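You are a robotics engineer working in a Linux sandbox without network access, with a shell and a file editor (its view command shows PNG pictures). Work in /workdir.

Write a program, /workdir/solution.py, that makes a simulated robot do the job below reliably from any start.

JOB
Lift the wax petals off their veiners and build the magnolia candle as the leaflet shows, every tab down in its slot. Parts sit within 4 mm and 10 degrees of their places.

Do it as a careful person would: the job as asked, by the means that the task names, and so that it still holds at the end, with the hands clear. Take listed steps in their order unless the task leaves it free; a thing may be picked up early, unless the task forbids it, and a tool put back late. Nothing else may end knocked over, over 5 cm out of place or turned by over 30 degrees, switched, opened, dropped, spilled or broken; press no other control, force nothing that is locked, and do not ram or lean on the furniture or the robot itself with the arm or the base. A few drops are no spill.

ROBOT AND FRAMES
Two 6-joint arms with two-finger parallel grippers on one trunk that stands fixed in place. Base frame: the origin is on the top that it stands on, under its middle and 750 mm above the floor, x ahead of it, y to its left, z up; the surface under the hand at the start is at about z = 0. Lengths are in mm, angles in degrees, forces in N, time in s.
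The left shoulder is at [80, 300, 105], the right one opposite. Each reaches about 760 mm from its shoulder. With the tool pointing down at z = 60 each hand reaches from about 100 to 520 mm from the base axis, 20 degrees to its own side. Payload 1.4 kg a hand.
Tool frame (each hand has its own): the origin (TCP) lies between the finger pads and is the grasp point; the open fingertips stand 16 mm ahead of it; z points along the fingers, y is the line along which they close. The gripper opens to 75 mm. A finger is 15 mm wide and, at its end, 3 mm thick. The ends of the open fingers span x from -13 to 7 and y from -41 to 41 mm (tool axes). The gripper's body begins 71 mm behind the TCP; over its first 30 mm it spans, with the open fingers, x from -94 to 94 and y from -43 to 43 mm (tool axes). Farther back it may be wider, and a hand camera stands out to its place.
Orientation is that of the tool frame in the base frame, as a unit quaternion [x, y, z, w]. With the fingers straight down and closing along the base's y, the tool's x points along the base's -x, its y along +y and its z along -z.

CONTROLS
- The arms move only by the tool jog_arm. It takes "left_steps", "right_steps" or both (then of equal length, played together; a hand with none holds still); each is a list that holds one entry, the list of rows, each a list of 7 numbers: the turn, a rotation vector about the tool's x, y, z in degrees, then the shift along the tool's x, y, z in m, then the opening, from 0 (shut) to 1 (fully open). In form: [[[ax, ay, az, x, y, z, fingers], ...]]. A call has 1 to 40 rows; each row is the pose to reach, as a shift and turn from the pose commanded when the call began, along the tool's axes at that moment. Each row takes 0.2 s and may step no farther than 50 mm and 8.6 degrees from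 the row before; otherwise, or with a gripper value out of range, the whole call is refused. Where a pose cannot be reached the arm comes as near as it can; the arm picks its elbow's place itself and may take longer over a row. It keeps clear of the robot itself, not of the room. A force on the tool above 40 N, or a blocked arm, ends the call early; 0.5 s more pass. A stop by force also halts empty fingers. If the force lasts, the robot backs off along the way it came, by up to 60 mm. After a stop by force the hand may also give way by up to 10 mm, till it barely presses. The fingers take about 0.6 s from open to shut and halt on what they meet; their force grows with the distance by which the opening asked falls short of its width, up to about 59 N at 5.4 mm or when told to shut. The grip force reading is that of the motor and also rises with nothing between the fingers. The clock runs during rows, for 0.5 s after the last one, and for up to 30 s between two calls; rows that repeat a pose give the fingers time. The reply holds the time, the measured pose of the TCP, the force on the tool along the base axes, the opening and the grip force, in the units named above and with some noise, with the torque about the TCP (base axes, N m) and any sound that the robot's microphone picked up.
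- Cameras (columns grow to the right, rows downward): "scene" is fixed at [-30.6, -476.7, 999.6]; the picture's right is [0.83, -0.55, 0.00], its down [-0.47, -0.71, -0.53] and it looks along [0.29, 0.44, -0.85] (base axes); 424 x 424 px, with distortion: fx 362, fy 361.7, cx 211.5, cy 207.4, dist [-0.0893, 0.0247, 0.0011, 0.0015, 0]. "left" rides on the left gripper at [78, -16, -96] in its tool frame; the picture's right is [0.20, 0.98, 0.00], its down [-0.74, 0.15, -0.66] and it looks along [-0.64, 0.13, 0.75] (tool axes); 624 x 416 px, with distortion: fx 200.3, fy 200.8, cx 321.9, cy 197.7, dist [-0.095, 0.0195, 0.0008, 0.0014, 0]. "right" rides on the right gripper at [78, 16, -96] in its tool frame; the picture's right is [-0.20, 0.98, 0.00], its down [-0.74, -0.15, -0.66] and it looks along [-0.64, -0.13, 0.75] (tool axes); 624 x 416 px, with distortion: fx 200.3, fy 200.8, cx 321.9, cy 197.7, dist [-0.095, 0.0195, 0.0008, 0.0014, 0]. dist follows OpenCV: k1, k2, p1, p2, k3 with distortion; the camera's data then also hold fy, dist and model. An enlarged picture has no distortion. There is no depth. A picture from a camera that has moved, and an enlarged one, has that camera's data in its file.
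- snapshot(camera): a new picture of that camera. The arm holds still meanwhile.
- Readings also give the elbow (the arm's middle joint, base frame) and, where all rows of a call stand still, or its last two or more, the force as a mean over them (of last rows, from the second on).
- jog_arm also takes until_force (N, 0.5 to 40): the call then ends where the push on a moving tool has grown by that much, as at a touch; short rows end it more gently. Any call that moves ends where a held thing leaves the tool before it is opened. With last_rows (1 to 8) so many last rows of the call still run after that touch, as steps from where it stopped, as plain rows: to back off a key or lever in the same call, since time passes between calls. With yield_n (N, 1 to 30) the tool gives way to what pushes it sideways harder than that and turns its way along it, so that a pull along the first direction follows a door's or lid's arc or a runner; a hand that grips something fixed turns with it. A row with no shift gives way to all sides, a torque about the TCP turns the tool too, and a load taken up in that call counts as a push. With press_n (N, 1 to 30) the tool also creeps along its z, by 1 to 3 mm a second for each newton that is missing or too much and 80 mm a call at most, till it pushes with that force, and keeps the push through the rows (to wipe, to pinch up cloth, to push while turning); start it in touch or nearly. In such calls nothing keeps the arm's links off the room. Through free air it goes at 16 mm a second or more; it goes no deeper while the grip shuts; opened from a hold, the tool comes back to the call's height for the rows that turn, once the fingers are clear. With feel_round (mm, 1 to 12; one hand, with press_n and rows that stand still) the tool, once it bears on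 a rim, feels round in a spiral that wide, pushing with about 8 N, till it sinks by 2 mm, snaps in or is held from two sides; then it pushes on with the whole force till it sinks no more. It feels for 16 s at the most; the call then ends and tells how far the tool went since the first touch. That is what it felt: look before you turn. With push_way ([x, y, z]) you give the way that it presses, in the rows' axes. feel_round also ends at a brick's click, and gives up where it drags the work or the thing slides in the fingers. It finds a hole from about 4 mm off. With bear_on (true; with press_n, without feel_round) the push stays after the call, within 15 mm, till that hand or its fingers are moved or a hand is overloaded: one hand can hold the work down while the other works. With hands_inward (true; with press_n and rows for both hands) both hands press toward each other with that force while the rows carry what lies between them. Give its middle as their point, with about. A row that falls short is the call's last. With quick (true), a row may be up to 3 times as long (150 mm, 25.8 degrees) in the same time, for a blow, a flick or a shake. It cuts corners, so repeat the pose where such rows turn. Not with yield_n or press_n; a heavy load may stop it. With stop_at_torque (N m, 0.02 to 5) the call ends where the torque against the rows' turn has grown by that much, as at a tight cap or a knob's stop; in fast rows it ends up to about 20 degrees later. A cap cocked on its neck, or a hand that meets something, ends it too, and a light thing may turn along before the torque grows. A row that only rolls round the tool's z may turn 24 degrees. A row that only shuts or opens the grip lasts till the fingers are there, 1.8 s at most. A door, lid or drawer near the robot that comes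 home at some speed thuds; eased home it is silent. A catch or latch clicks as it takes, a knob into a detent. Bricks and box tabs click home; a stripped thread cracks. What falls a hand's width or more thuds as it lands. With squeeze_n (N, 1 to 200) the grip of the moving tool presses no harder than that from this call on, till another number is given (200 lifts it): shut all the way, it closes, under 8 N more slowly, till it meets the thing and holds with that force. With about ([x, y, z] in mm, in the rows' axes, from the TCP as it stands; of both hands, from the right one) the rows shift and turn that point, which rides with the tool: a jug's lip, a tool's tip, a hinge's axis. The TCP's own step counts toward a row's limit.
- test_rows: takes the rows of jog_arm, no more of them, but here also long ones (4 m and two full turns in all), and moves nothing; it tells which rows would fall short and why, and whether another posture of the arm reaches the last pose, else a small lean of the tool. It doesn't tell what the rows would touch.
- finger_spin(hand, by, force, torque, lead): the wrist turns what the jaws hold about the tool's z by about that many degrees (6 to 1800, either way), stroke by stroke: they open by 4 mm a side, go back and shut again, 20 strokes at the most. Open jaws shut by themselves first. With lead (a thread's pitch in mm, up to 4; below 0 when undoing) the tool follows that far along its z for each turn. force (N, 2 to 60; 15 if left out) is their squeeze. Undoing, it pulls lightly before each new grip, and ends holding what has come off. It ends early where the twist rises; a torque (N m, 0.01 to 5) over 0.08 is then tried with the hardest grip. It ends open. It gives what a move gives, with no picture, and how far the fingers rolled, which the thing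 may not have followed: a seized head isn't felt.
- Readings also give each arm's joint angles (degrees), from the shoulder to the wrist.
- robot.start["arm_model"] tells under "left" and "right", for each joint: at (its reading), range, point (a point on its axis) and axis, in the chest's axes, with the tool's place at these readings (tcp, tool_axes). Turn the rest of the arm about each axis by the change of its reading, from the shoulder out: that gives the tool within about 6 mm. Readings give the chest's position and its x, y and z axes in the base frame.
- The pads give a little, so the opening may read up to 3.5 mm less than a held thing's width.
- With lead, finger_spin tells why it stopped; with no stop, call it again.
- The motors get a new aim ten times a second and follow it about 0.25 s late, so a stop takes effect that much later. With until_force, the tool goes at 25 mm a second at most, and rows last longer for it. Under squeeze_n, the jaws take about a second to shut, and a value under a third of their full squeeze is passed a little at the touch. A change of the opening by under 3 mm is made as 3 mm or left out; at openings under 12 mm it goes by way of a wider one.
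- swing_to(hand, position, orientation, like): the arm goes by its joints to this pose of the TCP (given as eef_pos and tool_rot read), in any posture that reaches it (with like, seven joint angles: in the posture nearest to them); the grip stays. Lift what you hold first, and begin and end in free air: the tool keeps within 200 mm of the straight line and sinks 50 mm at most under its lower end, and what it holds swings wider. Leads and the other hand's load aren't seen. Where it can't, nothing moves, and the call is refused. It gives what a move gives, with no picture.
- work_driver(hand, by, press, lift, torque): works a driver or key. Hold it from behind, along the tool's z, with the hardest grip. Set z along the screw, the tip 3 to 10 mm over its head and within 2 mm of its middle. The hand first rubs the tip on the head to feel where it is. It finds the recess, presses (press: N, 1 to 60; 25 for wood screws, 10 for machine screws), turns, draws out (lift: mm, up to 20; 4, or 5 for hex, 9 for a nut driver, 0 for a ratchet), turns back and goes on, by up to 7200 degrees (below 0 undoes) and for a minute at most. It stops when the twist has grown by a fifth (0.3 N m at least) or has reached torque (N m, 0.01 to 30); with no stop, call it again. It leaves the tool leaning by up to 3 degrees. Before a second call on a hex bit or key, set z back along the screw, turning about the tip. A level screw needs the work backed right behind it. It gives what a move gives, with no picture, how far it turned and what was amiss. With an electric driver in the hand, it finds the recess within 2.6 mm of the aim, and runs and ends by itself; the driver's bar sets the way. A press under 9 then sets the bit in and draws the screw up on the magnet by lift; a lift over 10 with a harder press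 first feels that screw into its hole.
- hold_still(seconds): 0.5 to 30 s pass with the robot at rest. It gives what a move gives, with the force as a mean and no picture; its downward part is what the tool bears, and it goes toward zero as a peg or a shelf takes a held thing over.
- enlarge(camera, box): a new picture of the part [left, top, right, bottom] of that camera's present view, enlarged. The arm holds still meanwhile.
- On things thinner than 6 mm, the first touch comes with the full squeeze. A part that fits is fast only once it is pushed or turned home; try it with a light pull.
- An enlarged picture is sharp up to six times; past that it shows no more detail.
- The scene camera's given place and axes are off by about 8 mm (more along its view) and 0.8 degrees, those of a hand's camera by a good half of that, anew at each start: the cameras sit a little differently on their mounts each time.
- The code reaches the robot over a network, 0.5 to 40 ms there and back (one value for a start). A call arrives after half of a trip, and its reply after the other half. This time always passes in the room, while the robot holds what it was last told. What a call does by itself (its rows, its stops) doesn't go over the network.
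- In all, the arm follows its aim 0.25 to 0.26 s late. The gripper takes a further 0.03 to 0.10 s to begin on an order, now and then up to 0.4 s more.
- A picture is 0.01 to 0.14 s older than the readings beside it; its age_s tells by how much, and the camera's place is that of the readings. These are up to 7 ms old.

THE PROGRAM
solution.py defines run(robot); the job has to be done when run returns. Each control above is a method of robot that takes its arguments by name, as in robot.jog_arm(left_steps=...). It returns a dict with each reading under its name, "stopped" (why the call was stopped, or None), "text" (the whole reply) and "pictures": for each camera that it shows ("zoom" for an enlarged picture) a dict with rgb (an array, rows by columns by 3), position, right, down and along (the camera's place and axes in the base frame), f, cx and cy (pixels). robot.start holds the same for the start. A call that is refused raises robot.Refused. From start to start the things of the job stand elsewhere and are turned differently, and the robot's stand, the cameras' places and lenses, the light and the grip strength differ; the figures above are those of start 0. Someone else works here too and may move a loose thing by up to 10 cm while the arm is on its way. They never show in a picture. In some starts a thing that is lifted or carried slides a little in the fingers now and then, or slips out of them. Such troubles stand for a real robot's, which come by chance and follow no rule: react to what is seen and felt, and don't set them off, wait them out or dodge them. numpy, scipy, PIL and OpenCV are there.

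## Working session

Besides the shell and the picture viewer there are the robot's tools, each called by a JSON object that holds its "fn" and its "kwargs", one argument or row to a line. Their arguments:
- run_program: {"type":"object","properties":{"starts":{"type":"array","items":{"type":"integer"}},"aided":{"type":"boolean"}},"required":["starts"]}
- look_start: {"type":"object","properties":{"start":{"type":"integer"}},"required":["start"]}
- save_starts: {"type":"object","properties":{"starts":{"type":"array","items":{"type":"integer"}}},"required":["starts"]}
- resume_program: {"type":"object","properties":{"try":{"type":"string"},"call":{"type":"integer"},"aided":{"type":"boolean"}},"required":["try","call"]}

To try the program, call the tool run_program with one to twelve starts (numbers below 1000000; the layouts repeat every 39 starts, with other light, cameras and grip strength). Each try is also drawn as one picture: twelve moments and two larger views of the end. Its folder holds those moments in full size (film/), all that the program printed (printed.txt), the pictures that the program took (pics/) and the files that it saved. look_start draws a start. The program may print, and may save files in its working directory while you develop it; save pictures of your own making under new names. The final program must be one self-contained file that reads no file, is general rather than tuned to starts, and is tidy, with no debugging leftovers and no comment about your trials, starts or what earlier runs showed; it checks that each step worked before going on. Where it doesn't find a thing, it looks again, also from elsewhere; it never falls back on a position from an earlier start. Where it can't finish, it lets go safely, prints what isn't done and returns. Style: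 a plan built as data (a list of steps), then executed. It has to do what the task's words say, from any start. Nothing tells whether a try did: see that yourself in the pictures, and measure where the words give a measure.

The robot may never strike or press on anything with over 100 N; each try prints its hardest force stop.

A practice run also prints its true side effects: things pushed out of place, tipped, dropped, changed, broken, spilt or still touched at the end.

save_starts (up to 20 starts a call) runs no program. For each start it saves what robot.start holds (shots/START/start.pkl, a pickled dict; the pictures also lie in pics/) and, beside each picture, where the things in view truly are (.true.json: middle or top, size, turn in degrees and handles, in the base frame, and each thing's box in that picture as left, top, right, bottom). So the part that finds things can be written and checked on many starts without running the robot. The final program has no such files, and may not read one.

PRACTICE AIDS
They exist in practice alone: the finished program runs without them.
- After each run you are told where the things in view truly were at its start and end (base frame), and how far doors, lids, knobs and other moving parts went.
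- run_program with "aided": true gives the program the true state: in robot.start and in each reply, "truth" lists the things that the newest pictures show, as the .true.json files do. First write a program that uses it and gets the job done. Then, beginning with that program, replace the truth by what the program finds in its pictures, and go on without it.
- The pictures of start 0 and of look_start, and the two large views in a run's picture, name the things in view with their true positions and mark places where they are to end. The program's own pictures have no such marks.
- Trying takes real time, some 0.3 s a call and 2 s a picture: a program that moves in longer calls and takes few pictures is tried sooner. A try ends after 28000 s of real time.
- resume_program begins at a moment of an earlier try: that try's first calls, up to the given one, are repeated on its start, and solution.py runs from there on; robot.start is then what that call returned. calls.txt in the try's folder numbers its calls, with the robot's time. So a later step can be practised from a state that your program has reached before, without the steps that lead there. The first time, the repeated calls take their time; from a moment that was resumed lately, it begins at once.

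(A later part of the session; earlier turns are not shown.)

```bash
cd /workdir && ls && ls parts exp runs && wc parts/*.py && cat parts/a_geometry.py parts/b_arm.py
```

```text
__pycache__
build.sh
exp
lib.py
mont.py
parts
pics
plot.py
runs
shots
show.py
solution.py
src
start0
v
exp:
armerr.py
armfit.py
base0.py
basefit.py
cal.pkl
clear.py
cover.py
data.py
e1.py
e2.py
e3.py
e4.py
e5.py
e6.py
fing.py
fing2.py
fits_h.pkl
fits_ph.pkl
fits_w.pkl
mock.py
petal0.py
petalfit.py
pink.npy
shapefit.py
small.py
t1.py
t2.py
t3.py
t4.py
t5.py
vis.py
white.npy

parts:
a_geometry.py
b_arm.py
c_room.py
d_shapes.py
e_vision.py
f_finding.py
g_planning.py

runs:
002_start1
003_start0
004_start0
005_start0
005_start39
006_start0
006_start39
007_start0
008_start0
009_start0
009_start1
009_start2
009_start3
009_start4
009_start5
010_start10
010_start5
011_start10
011_start13
011_start3
011_start4
011_start5
011_start8
012_start10
012_start13
012_start3
012_start4
012_start5
012_start8
  104   408  3023 parts/a_geometry.py
  188  1166  9258 parts/b_arm.py
  153   962  7581 parts/c_room.py
  161  1170  8809 parts/d_shapes.py
  151   964  7710 parts/e_vision.py
  195  1291 10046 parts/f_finding.py
  188  1288 10135 parts/g_planning.py
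 1140  7249 56562 total
"""Builds the magnolia candle: white petals, then the heart, then pink petals.

The hand cameras fit shape models to the outlines that they see. That calibrates the arms on
the flower base, finds the parts, and measures each held part against its slot before it goes in.
Lengths are in mm and angles in degrees; a pose is a 4 x 4 matrix, a twist is (radians, mm).
"""
import functools
import itertools
from dataclasses import dataclass, field

import cv2
import numpy as np
from scipy.interpolate import CubicSpline
from scipy.ndimage import gaussian_filter1d
from scipy.optimize import least_squares
from scipy.spatial.transform import Rotation

cv2.setNumThreads(1)


class Setback(Exception):
    """A step went wrong in a way that a fresh look and another try may mend."""


# ---------------------------------------------------------------- geometry

DOWN = np.diag([-1.0, 1.0, -1.0])
UP = np.array([0.0, 0.0, 1.0])


def rot(axis, degrees):
    angle = np.radians(np.asarray(degrees, float))
    i = "xyz".index(axis)
    j, k = (i + 1) % 3, (i + 2) % 3
    R = np.zeros(angle.shape + (3, 3))
    R[..., i, i] = 1
    R[..., j, j] = R[..., k, k] = np.cos(angle)
    R[..., k, j] = np.sin(angle)
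    R[..., j, k] = -R[..., k, j]
    return R


def pose(R=np.eye(3), at=(0, 0, 0)):
    at = np.asarray(at, float)
    T = np.zeros(np.broadcast_shapes(R.shape[:-2], at.shape[:-1]) + (4, 4))
    T[..., :3, :3], T[..., :3, 3], T[..., 3, 3] = R, at, 1
    return T


def inv(T):
    R = np.swapaxes(T[..., :3, :3], -1, -2)
    return pose(R, -(R @ T[..., :3, 3:])[..., 0])


def apply(T, points):
    """Maps one point or a list of points through one pose or a stack of poses."""
    points = np.asarray(points, float)
    if points.ndim == 1:
        return T[..., :3, :3] @ points + T[..., :3, 3]
    return points @ np.swapaxes(T[..., :3, :3], -1, -2) + T[..., None, :3, 3]


def raised(T, height):
    return pose(at=np.multiply.outer(height, UP)) @ T


def from_twist(twist):
    return pose(Rotation.from_rotvec(twist[..., :3]).as_matrix(), twist[..., 3:])


def to_twist(T):
    return np.concatenate([Rotation.from_matrix(T[..., :3, :3]).as_rotvec(), T[..., :3, 3]], -1)


def adjoint(T):
    """Carries a twist from the frame T to the frame in which T is given."""
    R = T[:3, :3]
    return np.block([[R, np.zeros((3, 3))], [np.cross(T[:3, 3], R.T).T, R]])


def spread(degrees, mm):
    """Covariance of a twist, from its standard deviations."""
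    return np.diag(np.r_[np.radians(degrees) * np.ones(3), mm * np.ones(3)] ** 2)


def norm(v):
    return np.linalg.norm(v, axis=-1)


def unit(v):
    return v / np.maximum(norm(v), 1e-9)[..., None]


def angle_between(a, b):
    return np.degrees(np.arccos(np.clip((unit(a) * unit(b)).sum(-1), -1, 1)))


def heading(T):
    return np.degrees(np.arctan2(T[..., 1, 0], T[..., 0, 0]))


def grid(*axes):
    """All combinations of the given values, one row each."""
    return np.stack(np.meshgrid(*axes, indexing="ij"), -1).reshape(-1, len(axes)).astype(float)


# ---------------------------------------------------------------- arms

SIDES = {"left": 1.0, "right": -1.0}
UPPER_ARM, FOREARM, WRIST = 264.0, np.array([245.0, 0, 60]), 74.0
WRIST_TO_TCP = np.array([44.0, 0, 166.3])
JOINT_LOW = np.array([-140.0, -60, 2, -88, -75, -118])
JOINT_HIGH = np.array([140.0, 118, 170, 88, 75, 118])
FULL_OPENING = 75.0
JOINT_SCATTER = 0.12        # how far friction lets a joint stop from where it was sent
JOINT_SETS = np.array(list(itertools.product([False, True], repeat=6)))


def chain(side, q):
    """Elbow, wrist and tool pose at the joint angles q."""
    R = rot("z", q[..., 0])
    shoulder = [60, 300 * side, 105] + R @ [20, 0, 0]
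    R = R @ rot("y", q[..., 1])
    elbow = shoulder + R @ [0, 0, UPPER_ARM]
    R = R @ rot("y", q[..., 2] - 90)
    wrist = elbow + R @ FOREARM
    R = R @ rot("y", q[..., 3] - 90)
    wrist = wrist - R @ [0, 0, WRIST]
    R = R @ rot("x", q[..., 4]) @ DOWN @ rot("z", q[..., 5])
    return elbow, wrist, pose(R, wrist + R @ WRIST_TO_TCP)


def forward(side, q):
    return chain(side, q)[2]


def inverse(side, T):
    """Joint angles for the tool pose T; NaN where it is out of reach."""
    x, y, z = np.moveaxis(apply(T, -WRIST_TO_TCP) - [60, 300 * side, 105], -1, 0)
    yaw = np.arctan2(y, x)
    Q = rot("z", -np.degrees(yaw)) @ T[..., :3, :3] @ DOWN
    lean = np.arctan2(Q[..., 0, 2], Q[..., 2, 2])
    out, up = np.hypot(x, y) - 20 + WRIST * np.sin(lean), z + WRIST * np.cos(lean)
    forearm = norm(FOREARM)
    cosine = (out ** 2 + up ** 2 - UPPER_ARM ** 2 - forearm ** 2) / (2 * UPPER_ARM * forearm)
    bend = np.arccos(np.where(abs(cosine) <= 1, cosine, np.nan))
    lift = np.arctan2(out, up) - np.arctan2(forearm * np.sin(bend), UPPER_ARM + forearm * cosine)
    elbow = bend + np.arctan2(FOREARM[2], FOREARM[0])
    return np.degrees(np.stack([yaw, lift, elbow, lean + np.pi - lift - elbow,
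                                np.arcsin(np.clip(-Q[..., 1, 2], -1, 1)),
                                -np.arctan2(Q[..., 1, 0], Q[..., 1, 1])], -1))


def margin(q):
    """Degrees left before the nearest joint limit."""
    return np.nan_to_num(np.minimum(q - JOINT_LOW, JOINT_HIGH - q).min(-1), nan=-99.0)


def camera_pose(data):
    return pose(np.c_[data["right"], data["down"], data["along"]], data["position"])


class Arm:
    """One arm. Joint angles are as the motors read them, poses are calibrated."""

    def __init__(self, robot, name):
        self.robot, self.name, self.side = robot, name, SIDES[name]
        self.offsets, self.mount_error = np.zeros(6), np.zeros(6)
        self.band_bias = np.zeros((2, 6))
        self.opening = FULL_OPENING
        self.read(robot.start)
        self.command = self.q
        self.lens = robot.start["pictures"][name]
        self.nominal_mount = inv(forward(self.side, self.q)) @ camera_pose(self.lens)

    def read(self, reply):
        s, j = self.side, reply[self.name + "_joint angles"]
        q = np.array([-s * j[0], j[1], j[3], j[4], s * (j[5] - 90), -s * j[6]])
        tcp = forward(s, q)[:3, 3]
        J = (forward(s, q + 0.01 * np.eye(6))[:, :3, 3] - tcp) / 0.01
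        self.q = q + J @ np.linalg.solve(J.T @ J + 4 * np.eye(3), reply[self.name + "_eef_pos"] - tcp)
        self.width = reply[self.name + "_gripper_width"]

    @property
    def mount(self):
        return self.nominal_mount @ from_twist(self.mount_error)

    def tool(self, q=None):
        return forward(self.side, (self.q if q is None else q) + self.offsets)

    def solve(self, T):
        return inverse(self.side, T) - self.offsets

    def band(self, q, direction):
        """How far the command must lead each joint for it to move against its friction."""
        reach = norm(chain(self.side, q)[1][..., :2] - [60, 300 * self.side])
        half = np.zeros_like(q) + [0.36, 0, 0.75, 0.7, 0.65, 0.58]
        half[..., 1] = np.clip(0.1 + 0.0026 * reach, 0.5, 1.5)
        bias = self.band_bias
        return direction * (half + (bias[0] - bias[1]) / 2) + bias.mean(0)

    def synchronise(self):
        """Makes the robot's commanded pose known: the pose where the arm stands."""
        T, s = forward(self.side, self.q), self.side
        q = self.command = self.q
        try:
            self.read(self.robot.swing_to(
                hand=self.name, position=T[:3, 3].tolist(),
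                orientation=Rotation.from_matrix(T[:3, :3]).as_quat().tolist(),
                like=[float(a) for a in (-s * q[0], q[1], 0, q[2], q[3], 90 + s * q[4], -s * q[5])]))
        except self.robot.Refused:
            self.read(self.robot.hold_still(seconds=0.5))

    def send(self, commands, **options):
        """Plays joint commands as rows; raises Setback if the robot didn't follow them all."""
        rows = []
        for a, b in zip([self.command, *commands], commands):
            parts = int(self.steps(a, b, 44, 8.0) + 1)
            rows += list(np.linspace(a, b, parts + 1)[1:])
        for first in range(0, len(rows), 21):
            chunk = np.array(rows[first:first + 21])
            twists = to_twist(inv(forward(self.side, self.command)) @ forward(self.side, chunk))
            steps = np.c_[np.degrees(twists[:, :3]), twists[:, 3:] / 1000,
                          np.full(len(chunk), self.opening / FULL_OPENING)]
            try:
                reply = self.robot.jog_arm(**{self.name + "_steps": [steps.tolist()]}, **options)
            except self.robot.Refused as refusal:
                self.synchronise()
                raise Setback(f"a move was refused: {refusal}")
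            self.read(reply)
            self.command = chunk[-1]
            if reply["stopped"] or "short by" in reply["text"]:
                self.synchronise()
                raise Setback(f"the {self.name} arm stopped short: {reply['stopped']}")

    def steps(self, a, b, mm, degrees):
        """Length of the joint move from a to b, in steps of at most the given size."""
        T = forward(self.side, np.linspace(a, b, 5))
        twists = to_twist(inv(T[:-1]) @ T[1:])
        return 4 * max(norm(twists[:, 3:]).max() / mm, np.degrees(norm(twists[:, :3])).max() / degrees)

    def follow(self, waypoints, pace=36.0, rest=2):
        """Moves through joint waypoints at up to pace mm a row, leading each joint by its friction."""
        start, commands, direction = self.q, [], np.zeros(6)
        for a, b in zip([start, *waypoints], waypoints):
            direction = np.where(abs(b - a) > 0.02, np.sign(b - a), direction)
            parts = int(self.steps(a, b, pace, min(7.0, pace / 2.5)) + 1)
            path = np.linspace(a, b, parts + 1)[1 if commands else 0:]
            commands += list(path + self.band(path, direction))
        self.send(commands + commands[-1:] * rest)
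        moved = (direction != 0) & (abs(self.q - start) > 0.08) & (rest > 0)
        lag = np.clip(self.command - self.q - self.band(self.q, direction), -0.3, 0.3)
        self.band_bias[0] += 0.35 * lag * (moved & (direction > 0))
        self.band_bias[1] += 0.35 * lag * (moved & (direction < 0))
        self.band_bias = np.clip(self.band_bias, -0.5, 0.5)

    def rates(self, frame):
        """Turn and shift of a frame that rides on the tool, per degree of each joint, in base axes."""
        here, moved = self.tool() @ frame, self.tool(self.q + 0.01 * np.eye(6)) @ frame
        turns = Rotation.from_matrix(moved[:, :3, :3] @ here[:3, :3].T).as_rotvec(degrees=True)
        return np.c_[turns, moved[:, :3, 3] - here[:3, 3]].T / 0.01

    def miss(self, frame, goal):
        """Turn (degrees) and shift that would bring a frame on the tool to its goal."""
        here = self.tool() @ frame
        turn = Rotation.from_matrix(goal[:3, :3] @ here[:3, :3].T).as_rotvec(degrees=True)
        return np.r_[turn, goal[:3, 3] - here[:3, 3]]

    def correction(self, frame, goal, tolerance):
        """The joint move that best mends the miss, given that every joint that moves adds scatter."""
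        J, miss = self.rates(frame) / tolerance[:, None], self.miss(frame, goal) / tolerance
        sets = J * JOINT_SETS[:, None, :]
        moves = np.linalg.pinv(sets) @ miss
        moves = np.clip(self.q + moves, JOINT_LOW + 1.5, JOINT_HIGH - 1.5) - self.q
        cost = norm(moves @ J.T - miss) ** 2 + JOINT_SCATTER ** 2 * (sets ** 2).sum((1, 2))
        best = cost[1:].argmin() + 1
        return moves[best] * JOINT_SETS[best]

    def settle(self, frame, goal, tolerance, tries=6):
        """Nudges a frame on the tool to within tolerance (turns, then shifts) of its goal."""
        tolerance, shove = np.asarray(tolerance, float), np.zeros(6)
        for _ in range(tries):
            if (abs(self.miss(frame, goal)) <= tolerance).all():
                return True
            before, move = self.q, self.correction(frame, goal, tolerance)
            self.follow([before + move + np.sign(move) * (shove - 0.04) * (abs(move) > 0.04)], pace=6, rest=1)
            shove = np.where((abs(move) > 0.02) & (abs(self.q - before) < 0.04), shove + 0.1, 0)
        return bool((abs(self.miss(frame, goal)) <= tolerance).all())

    def set_fingers(self, opening, **options):
        self.opening = float(np.clip(opening, 0, FULL_OPENING))
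        self.send([self.q + self.band(self.q, 0)] * 3, **options)
```

```bash
cd /workdir && cat parts/c_room.py parts/d_shapes.py
```

```text
# ---------------------------------------------------------------- room

# A finger's cross-sections in the tool frame: z, x of its back and front, y of its inner and outer face.
FINGER = np.array([[15.2, -4.75, 5.7, 0.15, 2.8], [13.7, -6.06, 6.75, 0.09, 3.0], [4, -14.9, 6.7, 0.07, 4.8],
                   [-3, -20.9, 6.7, 0.24, 6.06], [-10, -27.3, 6.5, 0.73, 7.35], [-20, -36.3, 6.7, 1.33, 10.8],
                   [-32, -47.2, 6.7, 2.06, 15.95], [-42, -71, 6.7, 2, 21], [-50, -92, 6.7, 2, 25],
                   [-68, -94, 6.7, 2, 27]])
CELL, CORNER, CELLS = 4.0, np.array([-160.0, -900.0]), (240, 450)
CELL_CENTRES = np.float32(CORNER + CELL * (grid(*map(np.arange, CELLS)) + 0.5)).reshape(*CELLS, 2)
LEVELS = (1.0, 9, 17, 25, 33, 41, 49, 60, 75, 100)
TALL = 1000.0


def finger_points(opening):
    points = []
    for z, back, front, _, thickness in FINGER[:7]:
        across = np.linspace(back, front, int((front - back) / 10) + 2)
        outer = opening / 2 + thickness
        points += [grid(across, [-outer, outer], [z]), grid(across[[0, -1]], [-opening / 2, opening / 2], [z])]
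    return np.concatenate(points)


def palm_points(side, opening):
    outer = opening / 2 + 26
    return np.concatenate([
        grid([-71, -45, -20, 6], np.linspace(-outer, outer, 2), [-42]),
        grid([-94], np.linspace(-outer, outer, 6), [-50, -72]),
        grid([-50, 10], np.linspace(-outer, outer, 5), [-70]),
        grid([-75, -15], [-25, 25], [-110, -150]),
        grid([84], [-16 * side - 12, -16 * side + 12], [-92]),
        grid([68, 101], [-16 * side - 12, -16 * side + 12], [-108]),
        grid([20, 45], [-10 * side], [-115])])


def arm_points(side, q):
    """Points round the elbow, the wrist and the wrist's motor."""
    elbow, wrist, _ = chain(side, q)
    R = rot("z", q[..., 0]) @ rot("y", q[..., 1:4].sum(-1) - 180)
    ring = grid([-35, 35], [-35, 35], [0])
    return np.concatenate([elbow[..., None, :] + ring, wrist[..., None, :] + ring,
                           apply(pose(R, wrist), grid([100], [-28, 28], [-35, 70]))], -2)


def cells(points):
    index = ((points[..., :2] - CORNER) * (1 / CELL)).astype(int)
    return np.clip(index[..., 0], 0, CELLS[0] - 1), np.clip(index[..., 1], 0, CELLS[1] - 1)


def disc(point, radius):
    x, y = CELL_CENTRES[:, :1, 0] - point[0], CELL_CENTRES[:1, :, 1] - point[1]
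    return x ** 2 + y ** 2 < radius ** 2


def widened(heights, mm):
    size = 2 * round(mm / CELL) + 1
    return cv2.dilate(heights, cv2.getStructuringElement(cv2.MORPH_ELLIPSE, (size, size)))


class Room:
    """Heights of what stands on the table: a place is free from where bare table shows through it."""

    def __init__(self):
        x, y = np.moveaxis(CELL_CENTRES, -1, 0)
        # Only the air between and above the hands' home places is taken as free unseen.
        self.unseen = np.where((abs(y) < 430) & (x < 560), np.maximum(95, 1.5 * (x - 440)), TALL).astype(np.float32)
        self.seen = np.full(CELLS, TALL, np.float32)

    def carve(self, picture, bare):
        for level in LEVELS:
            index = np.nonzero(self.seen > level)
            points = np.c_[CELL_CENTRES[index], np.full(len(index[0]), level)]
            free = picture.lookup(bare, points) > 0
            self.seen[index[0][free], index[1][free]] = level if level > LEVELS[0] else 0

    def heights(self):
        heights = np.minimum(self.seen, self.unseen)
        for foot, radius, height in (((60, 300), 50, 160), ((60, -300), 50, 160), ((0, 0), 40, TALL)):
            heights[disc(foot, radius)] = height
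        return heights


class Obstacles:
    """A height map made ready for checking one arm's postures against it."""

    def __init__(self, arm, heights):
        self.arm, self.heights = arm, heights
        self.tight, self.medium, self.wide = (widened(heights, mm) for mm in (4, 8, 20))
        self.walls = np.where(disc((60, 300 * arm.side), 100), 0, self.wide)

    @staticmethod
    def above(heights, points):
        return (points[..., 2] - heights[cells(points)]).min(-1)

    def hand_room(self, q, opening, finger_map, palm_map):
        arm = self.arm
        T = arm.tool(q)
        palm = np.minimum(self.above(palm_map, apply(T, palm_points(arm.side, opening))),
                          self.above(self.walls, arm_points(arm.side, q + arm.offsets)) - 35)
        return self.above(finger_map, apply(T, finger_points(opening))), palm

    def in_transit(self, q, opening, load=None):
        """Air under the lowest point of the hand and its load, with a wide berth."""
        air = np.minimum(*self.hand_room(q, opening, self.wide, self.wide))
        if load is None:
            return air
        return np.minimum(air, self.above(self.wide, apply(self.arm.tool(q), load)))

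    def lifted(self, q, height, load=None):
        """Postures that take the hand straight up from q, leaning outward about its lowest point where they must."""
        arm, path = self.arm, []
        T, leans = arm.tool(q), np.arange(0, 50, 1.5)
        points = apply(T, [[0, 0, FINGER[0, 0]]] if load is None else load)
        pivot = points[points[:, 2].argmin()]
        swung = pose(rot("z", q[0]) @ rot("y", -leans) @ rot("z", -q[0]), pivot) @ pose(at=-pivot) @ T
        for rise in np.linspace(0, height, int(height / 20) + 2)[1:] if height > 0 else []:
            options = arm.solve(raised(swung, rise))
            fits = margin(options) > min(2.0, margin(q))
            if not fits.any():
                break
            path.append(options[fits.argmax()])
        return path

    def route(self, goal, opening, load=None):
        """Waypoints from the present posture to goal: up, across and down, as low as is safe."""
        arm = self.arm
        points = np.concatenate([finger_points(opening), palm_points(arm.side, opening)]
                                + ([] if load is None else [load]))
        lowest = [apply(arm.tool(q), points)[:, 2].min() for q in (arm.q, goal)]
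        for folded, level in itertools.product((False, True), (0, 45, 70, 95, 120, 150, 190)):
            up, down = (self.lifted(q, level - low, load) for q, low in zip((arm.q, goal), lowest))
            across = [([arm.q] + up)[-1], ([goal] + down)[-1]]
            if folded:
                across[1:1] = [np.r_[q[0], -8, 75, 80, 0, q[5]] for q in across]
            path = np.concatenate([np.linspace(a, b, int(arm.steps(a, b, 12, 4)) + 2)
                                   for a, b in zip(across, across[1:])])
            if self.in_transit(path, opening, load).min() > 12:
                return up + across[1:-1] + down[::-1] + [goal]
        raise Setback(f"no free way for the {arm.name} arm")

    def viewpoints(self, target, distances, opening, load=None):
        """Safe postures that show the target clear of the hand, and the camera's place in each."""
        arm = self.arm
        yaw, lean, side = grid(np.arange(-180, 180, 20), np.arange(-10, 60, 12), np.arange(-48, 49, 12)).T
        bearing = np.degrees(np.arctan2(target[1] - 300 * arm.side, target[0] - 60))
        R = rot("z", bearing) @ rot("y", -lean) @ rot("x", side) @ DOWN @ rot("z", yaw)
        sights = unit(np.array([[0, -0.3, 1], [-0.4, -0.4, 1], [0.4, -0.4, 1], [0, -0.6, 1]]))
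        spots = apply(arm.mount, np.concatenate([d * sights for d in distances]))
        q = arm.solve(pose(R[:, None], target - spots @ R.transpose(0, 2, 1)).reshape(-1, 4, 4))
        q = q[(margin(q) > 4) & (abs(q[:, 0]) < 110)]
        q = q[self.in_transit(q, opening, load) > 20]
        return q, (arm.tool(q) @ arm.mount)[:, :3, 3]


# ---------------------------------------------------------------- shapes

class Mesh:
    """Closed tubes, each given as a stack of rings. Its tint is the colour mix in which it stands out."""

    def __init__(self, tubes, tint=(0, 0, 0), roughness=0.12):
        self.tint, self.roughness, faces, first = np.array(tint, float), roughness, [], 0
        self.vertices = np.concatenate([rings.reshape(-1, 3) for rings in tubes])
        for rings in tubes:
            index = first + np.arange(rings[..., 0].size).reshape(rings.shape[:2])
            turned, j = np.roll(index, -1, 1), np.arange(rings.shape[1] // 2 - 1)
            walls = np.stack([index[:-1], turned[:-1], turned[1:], index[1:]], -1).reshape(-1, 4)
            cap = np.c_[j, j + 1, -2 - j, -1 - j]
            quads = np.r_[walls, index[0][cap][:, ::-1], index[-1][cap]]
            triangles = np.r_[quads[:, :3], quads[:, [0, 2, 3]]]
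            outward = np.linalg.det(self.vertices[triangles]).sum() > 0
            faces.append(triangles if outward else triangles[:, ::-1])
            first += index.size
        self.faces = np.concatenate(faces)
        a, b, c = self.vertices[self.faces.T]
        self.normals = np.cross(b - a, c - a)
        self.levels = (self.normals * a).sum(1)
        self.edges = np.stack([self.faces, np.roll(self.faces, -1, 1)], -1).reshape(-1, 2)
        pairs = np.lexsort(np.sort(self.edges, 1).T).reshape(-1, 2)
        self.neighbours = np.zeros(len(self.edges), int)
        self.neighbours[pairs] = pairs[:, ::-1] // 3

    def facing(self, eye):
        return self.normals @ eye > self.levels

    def outline(self, eye):
        """Points of the outline seen from eye, its directions there, and the tint of each."""
        front = self.facing(eye)
        start, end = self.vertices[self.edges[np.repeat(front, 3) & ~front[self.neighbours]].T]
        seen_length = np.cumsum(norm(np.cross(end - start, unit(start - eye))))
        share = np.interp(np.arange(0.7, seen_length[-1], OUTLINE_STEP), np.r_[0, seen_length],
                          np.arange(len(start) + 1))
        k = share.astype(int)
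        way = (end - start)[k]
        return start[k] + (share - k)[:, None] * way, unit(way), np.tile(self.tint, (len(k), 1))


def round_rings(profile, sides=24):
    circle = rot("z", np.arange(sides) * 360 / sides)[:, :, 0]
    return np.array([radius * circle + height * UP for radius, height in profile])


def box_rings(sections):
    """Rings from sections given as x from, x to, y from, y to, z."""
    return np.array([[[a, c, z], [b, c, z], [b, d, z], [a, d, z]] for a, b, c, d, z in sections], float)


OUTLINE_STEP = 1.5
BLADE_KNOTS = np.array([0, .07, .15, .25, .35, .45, .55, .65, .75, .83, .9, .95, .985, 1])
BLADE_RINGS = np.r_[0, .035, .07, .11, np.arange(.15, .86, .05), .88, .91, .935, .955, .972, .985, .995]


def blade_rings(length, leans, root, half_widths, cups, across=9):
    """A blade that rises from its root along z and leans toward x, its rims cupped inward."""
    along = np.linspace(0, 1, 201)
    lean = np.radians(CubicSpline(np.linspace(0, 1, len(leans)), leans)(along))
    heading = np.c_[np.sin(lean), 0 * lean, np.cos(lean)]
    spine = [root[0], 0, root[1]] + (np.cumsum(heading, 0) - (heading + heading[0]) / 2) * length / 200
    pick = np.round(BLADE_RINGS * 200).astype(int)
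    inward = np.cross(heading[pick], [0, 1, 0])[:, None]
    width, cup = (CubicSpline(-np.sqrt(1 - BLADE_KNOTS), np.r_[values, 0])(-np.sqrt(1 - BLADE_RINGS))[:, None, None]
                  for values in (half_widths, cups))
    v = np.linspace(-1, 1, across)[:, None]
    middle = spine[pick, None] + inward * cup * v ** 2 + width * v * [0, 1, 0]
    return np.concatenate([middle + 1.45 * inward, (middle - 1.45 * inward)[:, ::-1]], 1)


def tab_rings(length, half_thickness, half_width):
    x, y = half_thickness, half_width
    return box_rings([(-x, x, 1 - y, y - 1, -length), (-x, x, -y, y, 2 - length),
                      (-x, x, -y, y, -length / 2), (-x, x, -y, y, 0)])


@dataclass(eq=False, repr=False)
class Kind:
    """A sort of part. Its origin is at the top of its tab, and z points up when it is seated."""
    name: str
    body: np.ndarray
    tab: np.ndarray
    tint: tuple
    rest_tilt: float            # how it tilts about y when it rests on the table
    other_attitudes: list       # (tilt, roll) in which it may be found as well
    roughness: float = 0.12     # how far its real outline strays from this model

    def __post_init__(self):
        self.mesh = Mesh([self.body, self.tab], self.tint, self.roughness)
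        self.crown = Mesh([self.body], self.tint, self.roughness)
        self.whole = [(self.mesh, np.eye(4))]
        self.middle = (self.body.max((0, 1)) + self.body.min((0, 1))) / 2
        self.inner = (self.body[:, ::3] + self.body.mean(1, keepdims=True)).reshape(-1, 3) / 2
        self.foot = self.tab[0].mean(0)
        rings = np.concatenate([np.linspace(a, b, int(norm(b - a).max() / 4) + 1, endpoint=False)
                                for a, b in zip(self.body, self.body[1:])] + [self.body[-1:]])
        self.skin = np.r_[rings, (rings + np.roll(rings, 1, 1)) / 2].reshape(-1, 3)
        R = rot("y", self.rest_tilt)
        self.usual_height = R[2] @ self.middle - (self.mesh.vertices @ R[2]).min()


WHITE = Kind("white petal", blade_rings(
    length=69.76, leans=(31.23, 64.03, 66.33, 46.54), root=(-0.8, -1.27),
    half_widths=(3.17, 10.23, 15.3, 20.57, 24.58, 27.13, 28.14, 27.78, 25.75, 22.61, 18.19, 13.35, 7.33),
    cups=(-0.1, 0.52, 1.52, 2.57, 4.69, 7.1, 7.65, 6.87, 6.56, 5.46, 3.41, 1.55, 0.31)),
    tab_rings(13.54, 1.83, 5.0), (1, -0.8, 0), 39.4, [(2, 0), (20, 0), (55, 0), (30, -30), (30, 30)])
PINK = Kind("pink petal", blade_rings(
    length=59.82, leans=(13.23, 38.2, 43.88, 27.68), root=(-1.28, -2.84),
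    half_widths=(5.21, 5.41, 7.56, 11.36, 15.21, 18.3, 19.97, 19.94, 18.48, 16.15, 12.91, 9.47, 5.13),
    cups=(-1.15, -0.06, 0.1, 0.01, 0.82, 2.85, 3.92, 3.24, 3.32, 3.03, 1.8, 0.68, 0.16)),
    tab_rings(12.6, 1.77, 5.0), (0.7, -1, 0.4), 59.8, [(2, 0), (40, 0), (75, 0), (50, -30), (50, 30)])
HEART = Kind("heart", round_rings([(9.47, 0), (10.94, 5.87), (10.94, 25.05), (6.47, 31.1)]),
             round_rings([(4.9, -12.9), (5.9, -11.9), (5.9, 0)]), (0.8, 0, -0.8), 0, [(90, 0)], roughness=0.3)

OUTER_SLOTS = [pose(rot("z", a), rot("z", a) @ [32, 0, 28]) for a in range(36, 360, 72)]
INNER_SLOTS = [pose(rot("z", a), rot("z", a) @ [18, 0, 36]) for a in range(0, 360, 72)]
CENTRE_HOLE = pose(at=(0, 0, 36))
SLOT_HALF_SIZE, CHAMFER = np.array([2.22, 5.32, 0]), 1.22


class FlowerBase(Mesh):
    """The base, known by the mouths of its slots and the rims of its lower tier and its dish."""

    def __init__(self):
        super().__init__([round_rings([(62, 0), (62, 12), (40, 13), (39, 27), (24, 27), (23, 35)])])
        mouth = [(n, u) for n in ([1, 0, 0], [-1, 0, 0]) for u in (-.7, -.35, 0, .35, .7)]
        mouth += [(n, u) for n in ([0, 1, 0], [0, -1, 0]) for u in (-.4, .4)]
        normals = np.array([n for n, _ in mouth], float)
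        points = SLOT_HALF_SIZE * (normals + np.cross(UP, normals) * [[u] for _, u in mouth]) - CHAMFER * UP
        slots = np.array(OUTER_SLOTS + INNER_SLOTS)
        self.mouths = apply(slots, points).reshape(-1, 3)
        self.mouth_normals = (normals @ slots[:, :3, :3].transpose(0, 2, 1)).reshape(-1, 3)

    def outline(self, eye):
        sight, out = unit(eye - self.mouths), rot("z", np.arange(0, 360, 4))[:, :, 0]
        clear = ((UP - self.mouth_normals) * sight).sum(1) > 0.42
        edges = [(self.mouths, self.mouth_normals, clear, (0, -0.6, 0))]
        for radius, height, fillet, tint in ((40.12, 28, 1.3, (0, 1, -1)), (62, 14, 2.2, (-1, 1.5, -1))):
            centres = out * (radius - fillet) + (height - fillet) * UP
            sight = unit(eye - centres)
            lean = (sight * out).sum(1, keepdims=True)
            sign = 1 if radius < 50 else -1
            edges.append((centres + fillet * unit(out * sight[:, 2:] - lean * UP), out, lean[:, 0] < -0.05,
                          sign * np.array(tint)))
        edges.append((out * 40.12 + 14 * UP, out, out @ eye - 40.12 > 0.1 * norm(eye), (0, 1, -1)))
        return (np.concatenate([points[seen] for points, _, seen, _ in edges]),
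                np.concatenate([np.cross(UP, normals[seen]) for _, normals, seen, _ in edges]),
                np.concatenate([np.tile(tint, (seen.sum(), 1)) for _, _, seen, tint in edges]))


BASE = FlowerBase()


def finger_mesh(width, sections=FINGER):
    rings = np.array([[[a, c, z], [b - 0.7, c, z], [b, c + 0.7, z], [b, d - 0.7, z], [b - 0.7, d, z], [a, d, z]]
                      for z, a, b, c, d in sections]) + [0, width / 2, 0]
    return Mesh([rings, rings * [1, -1, 1]], (0, -1, 0))
```

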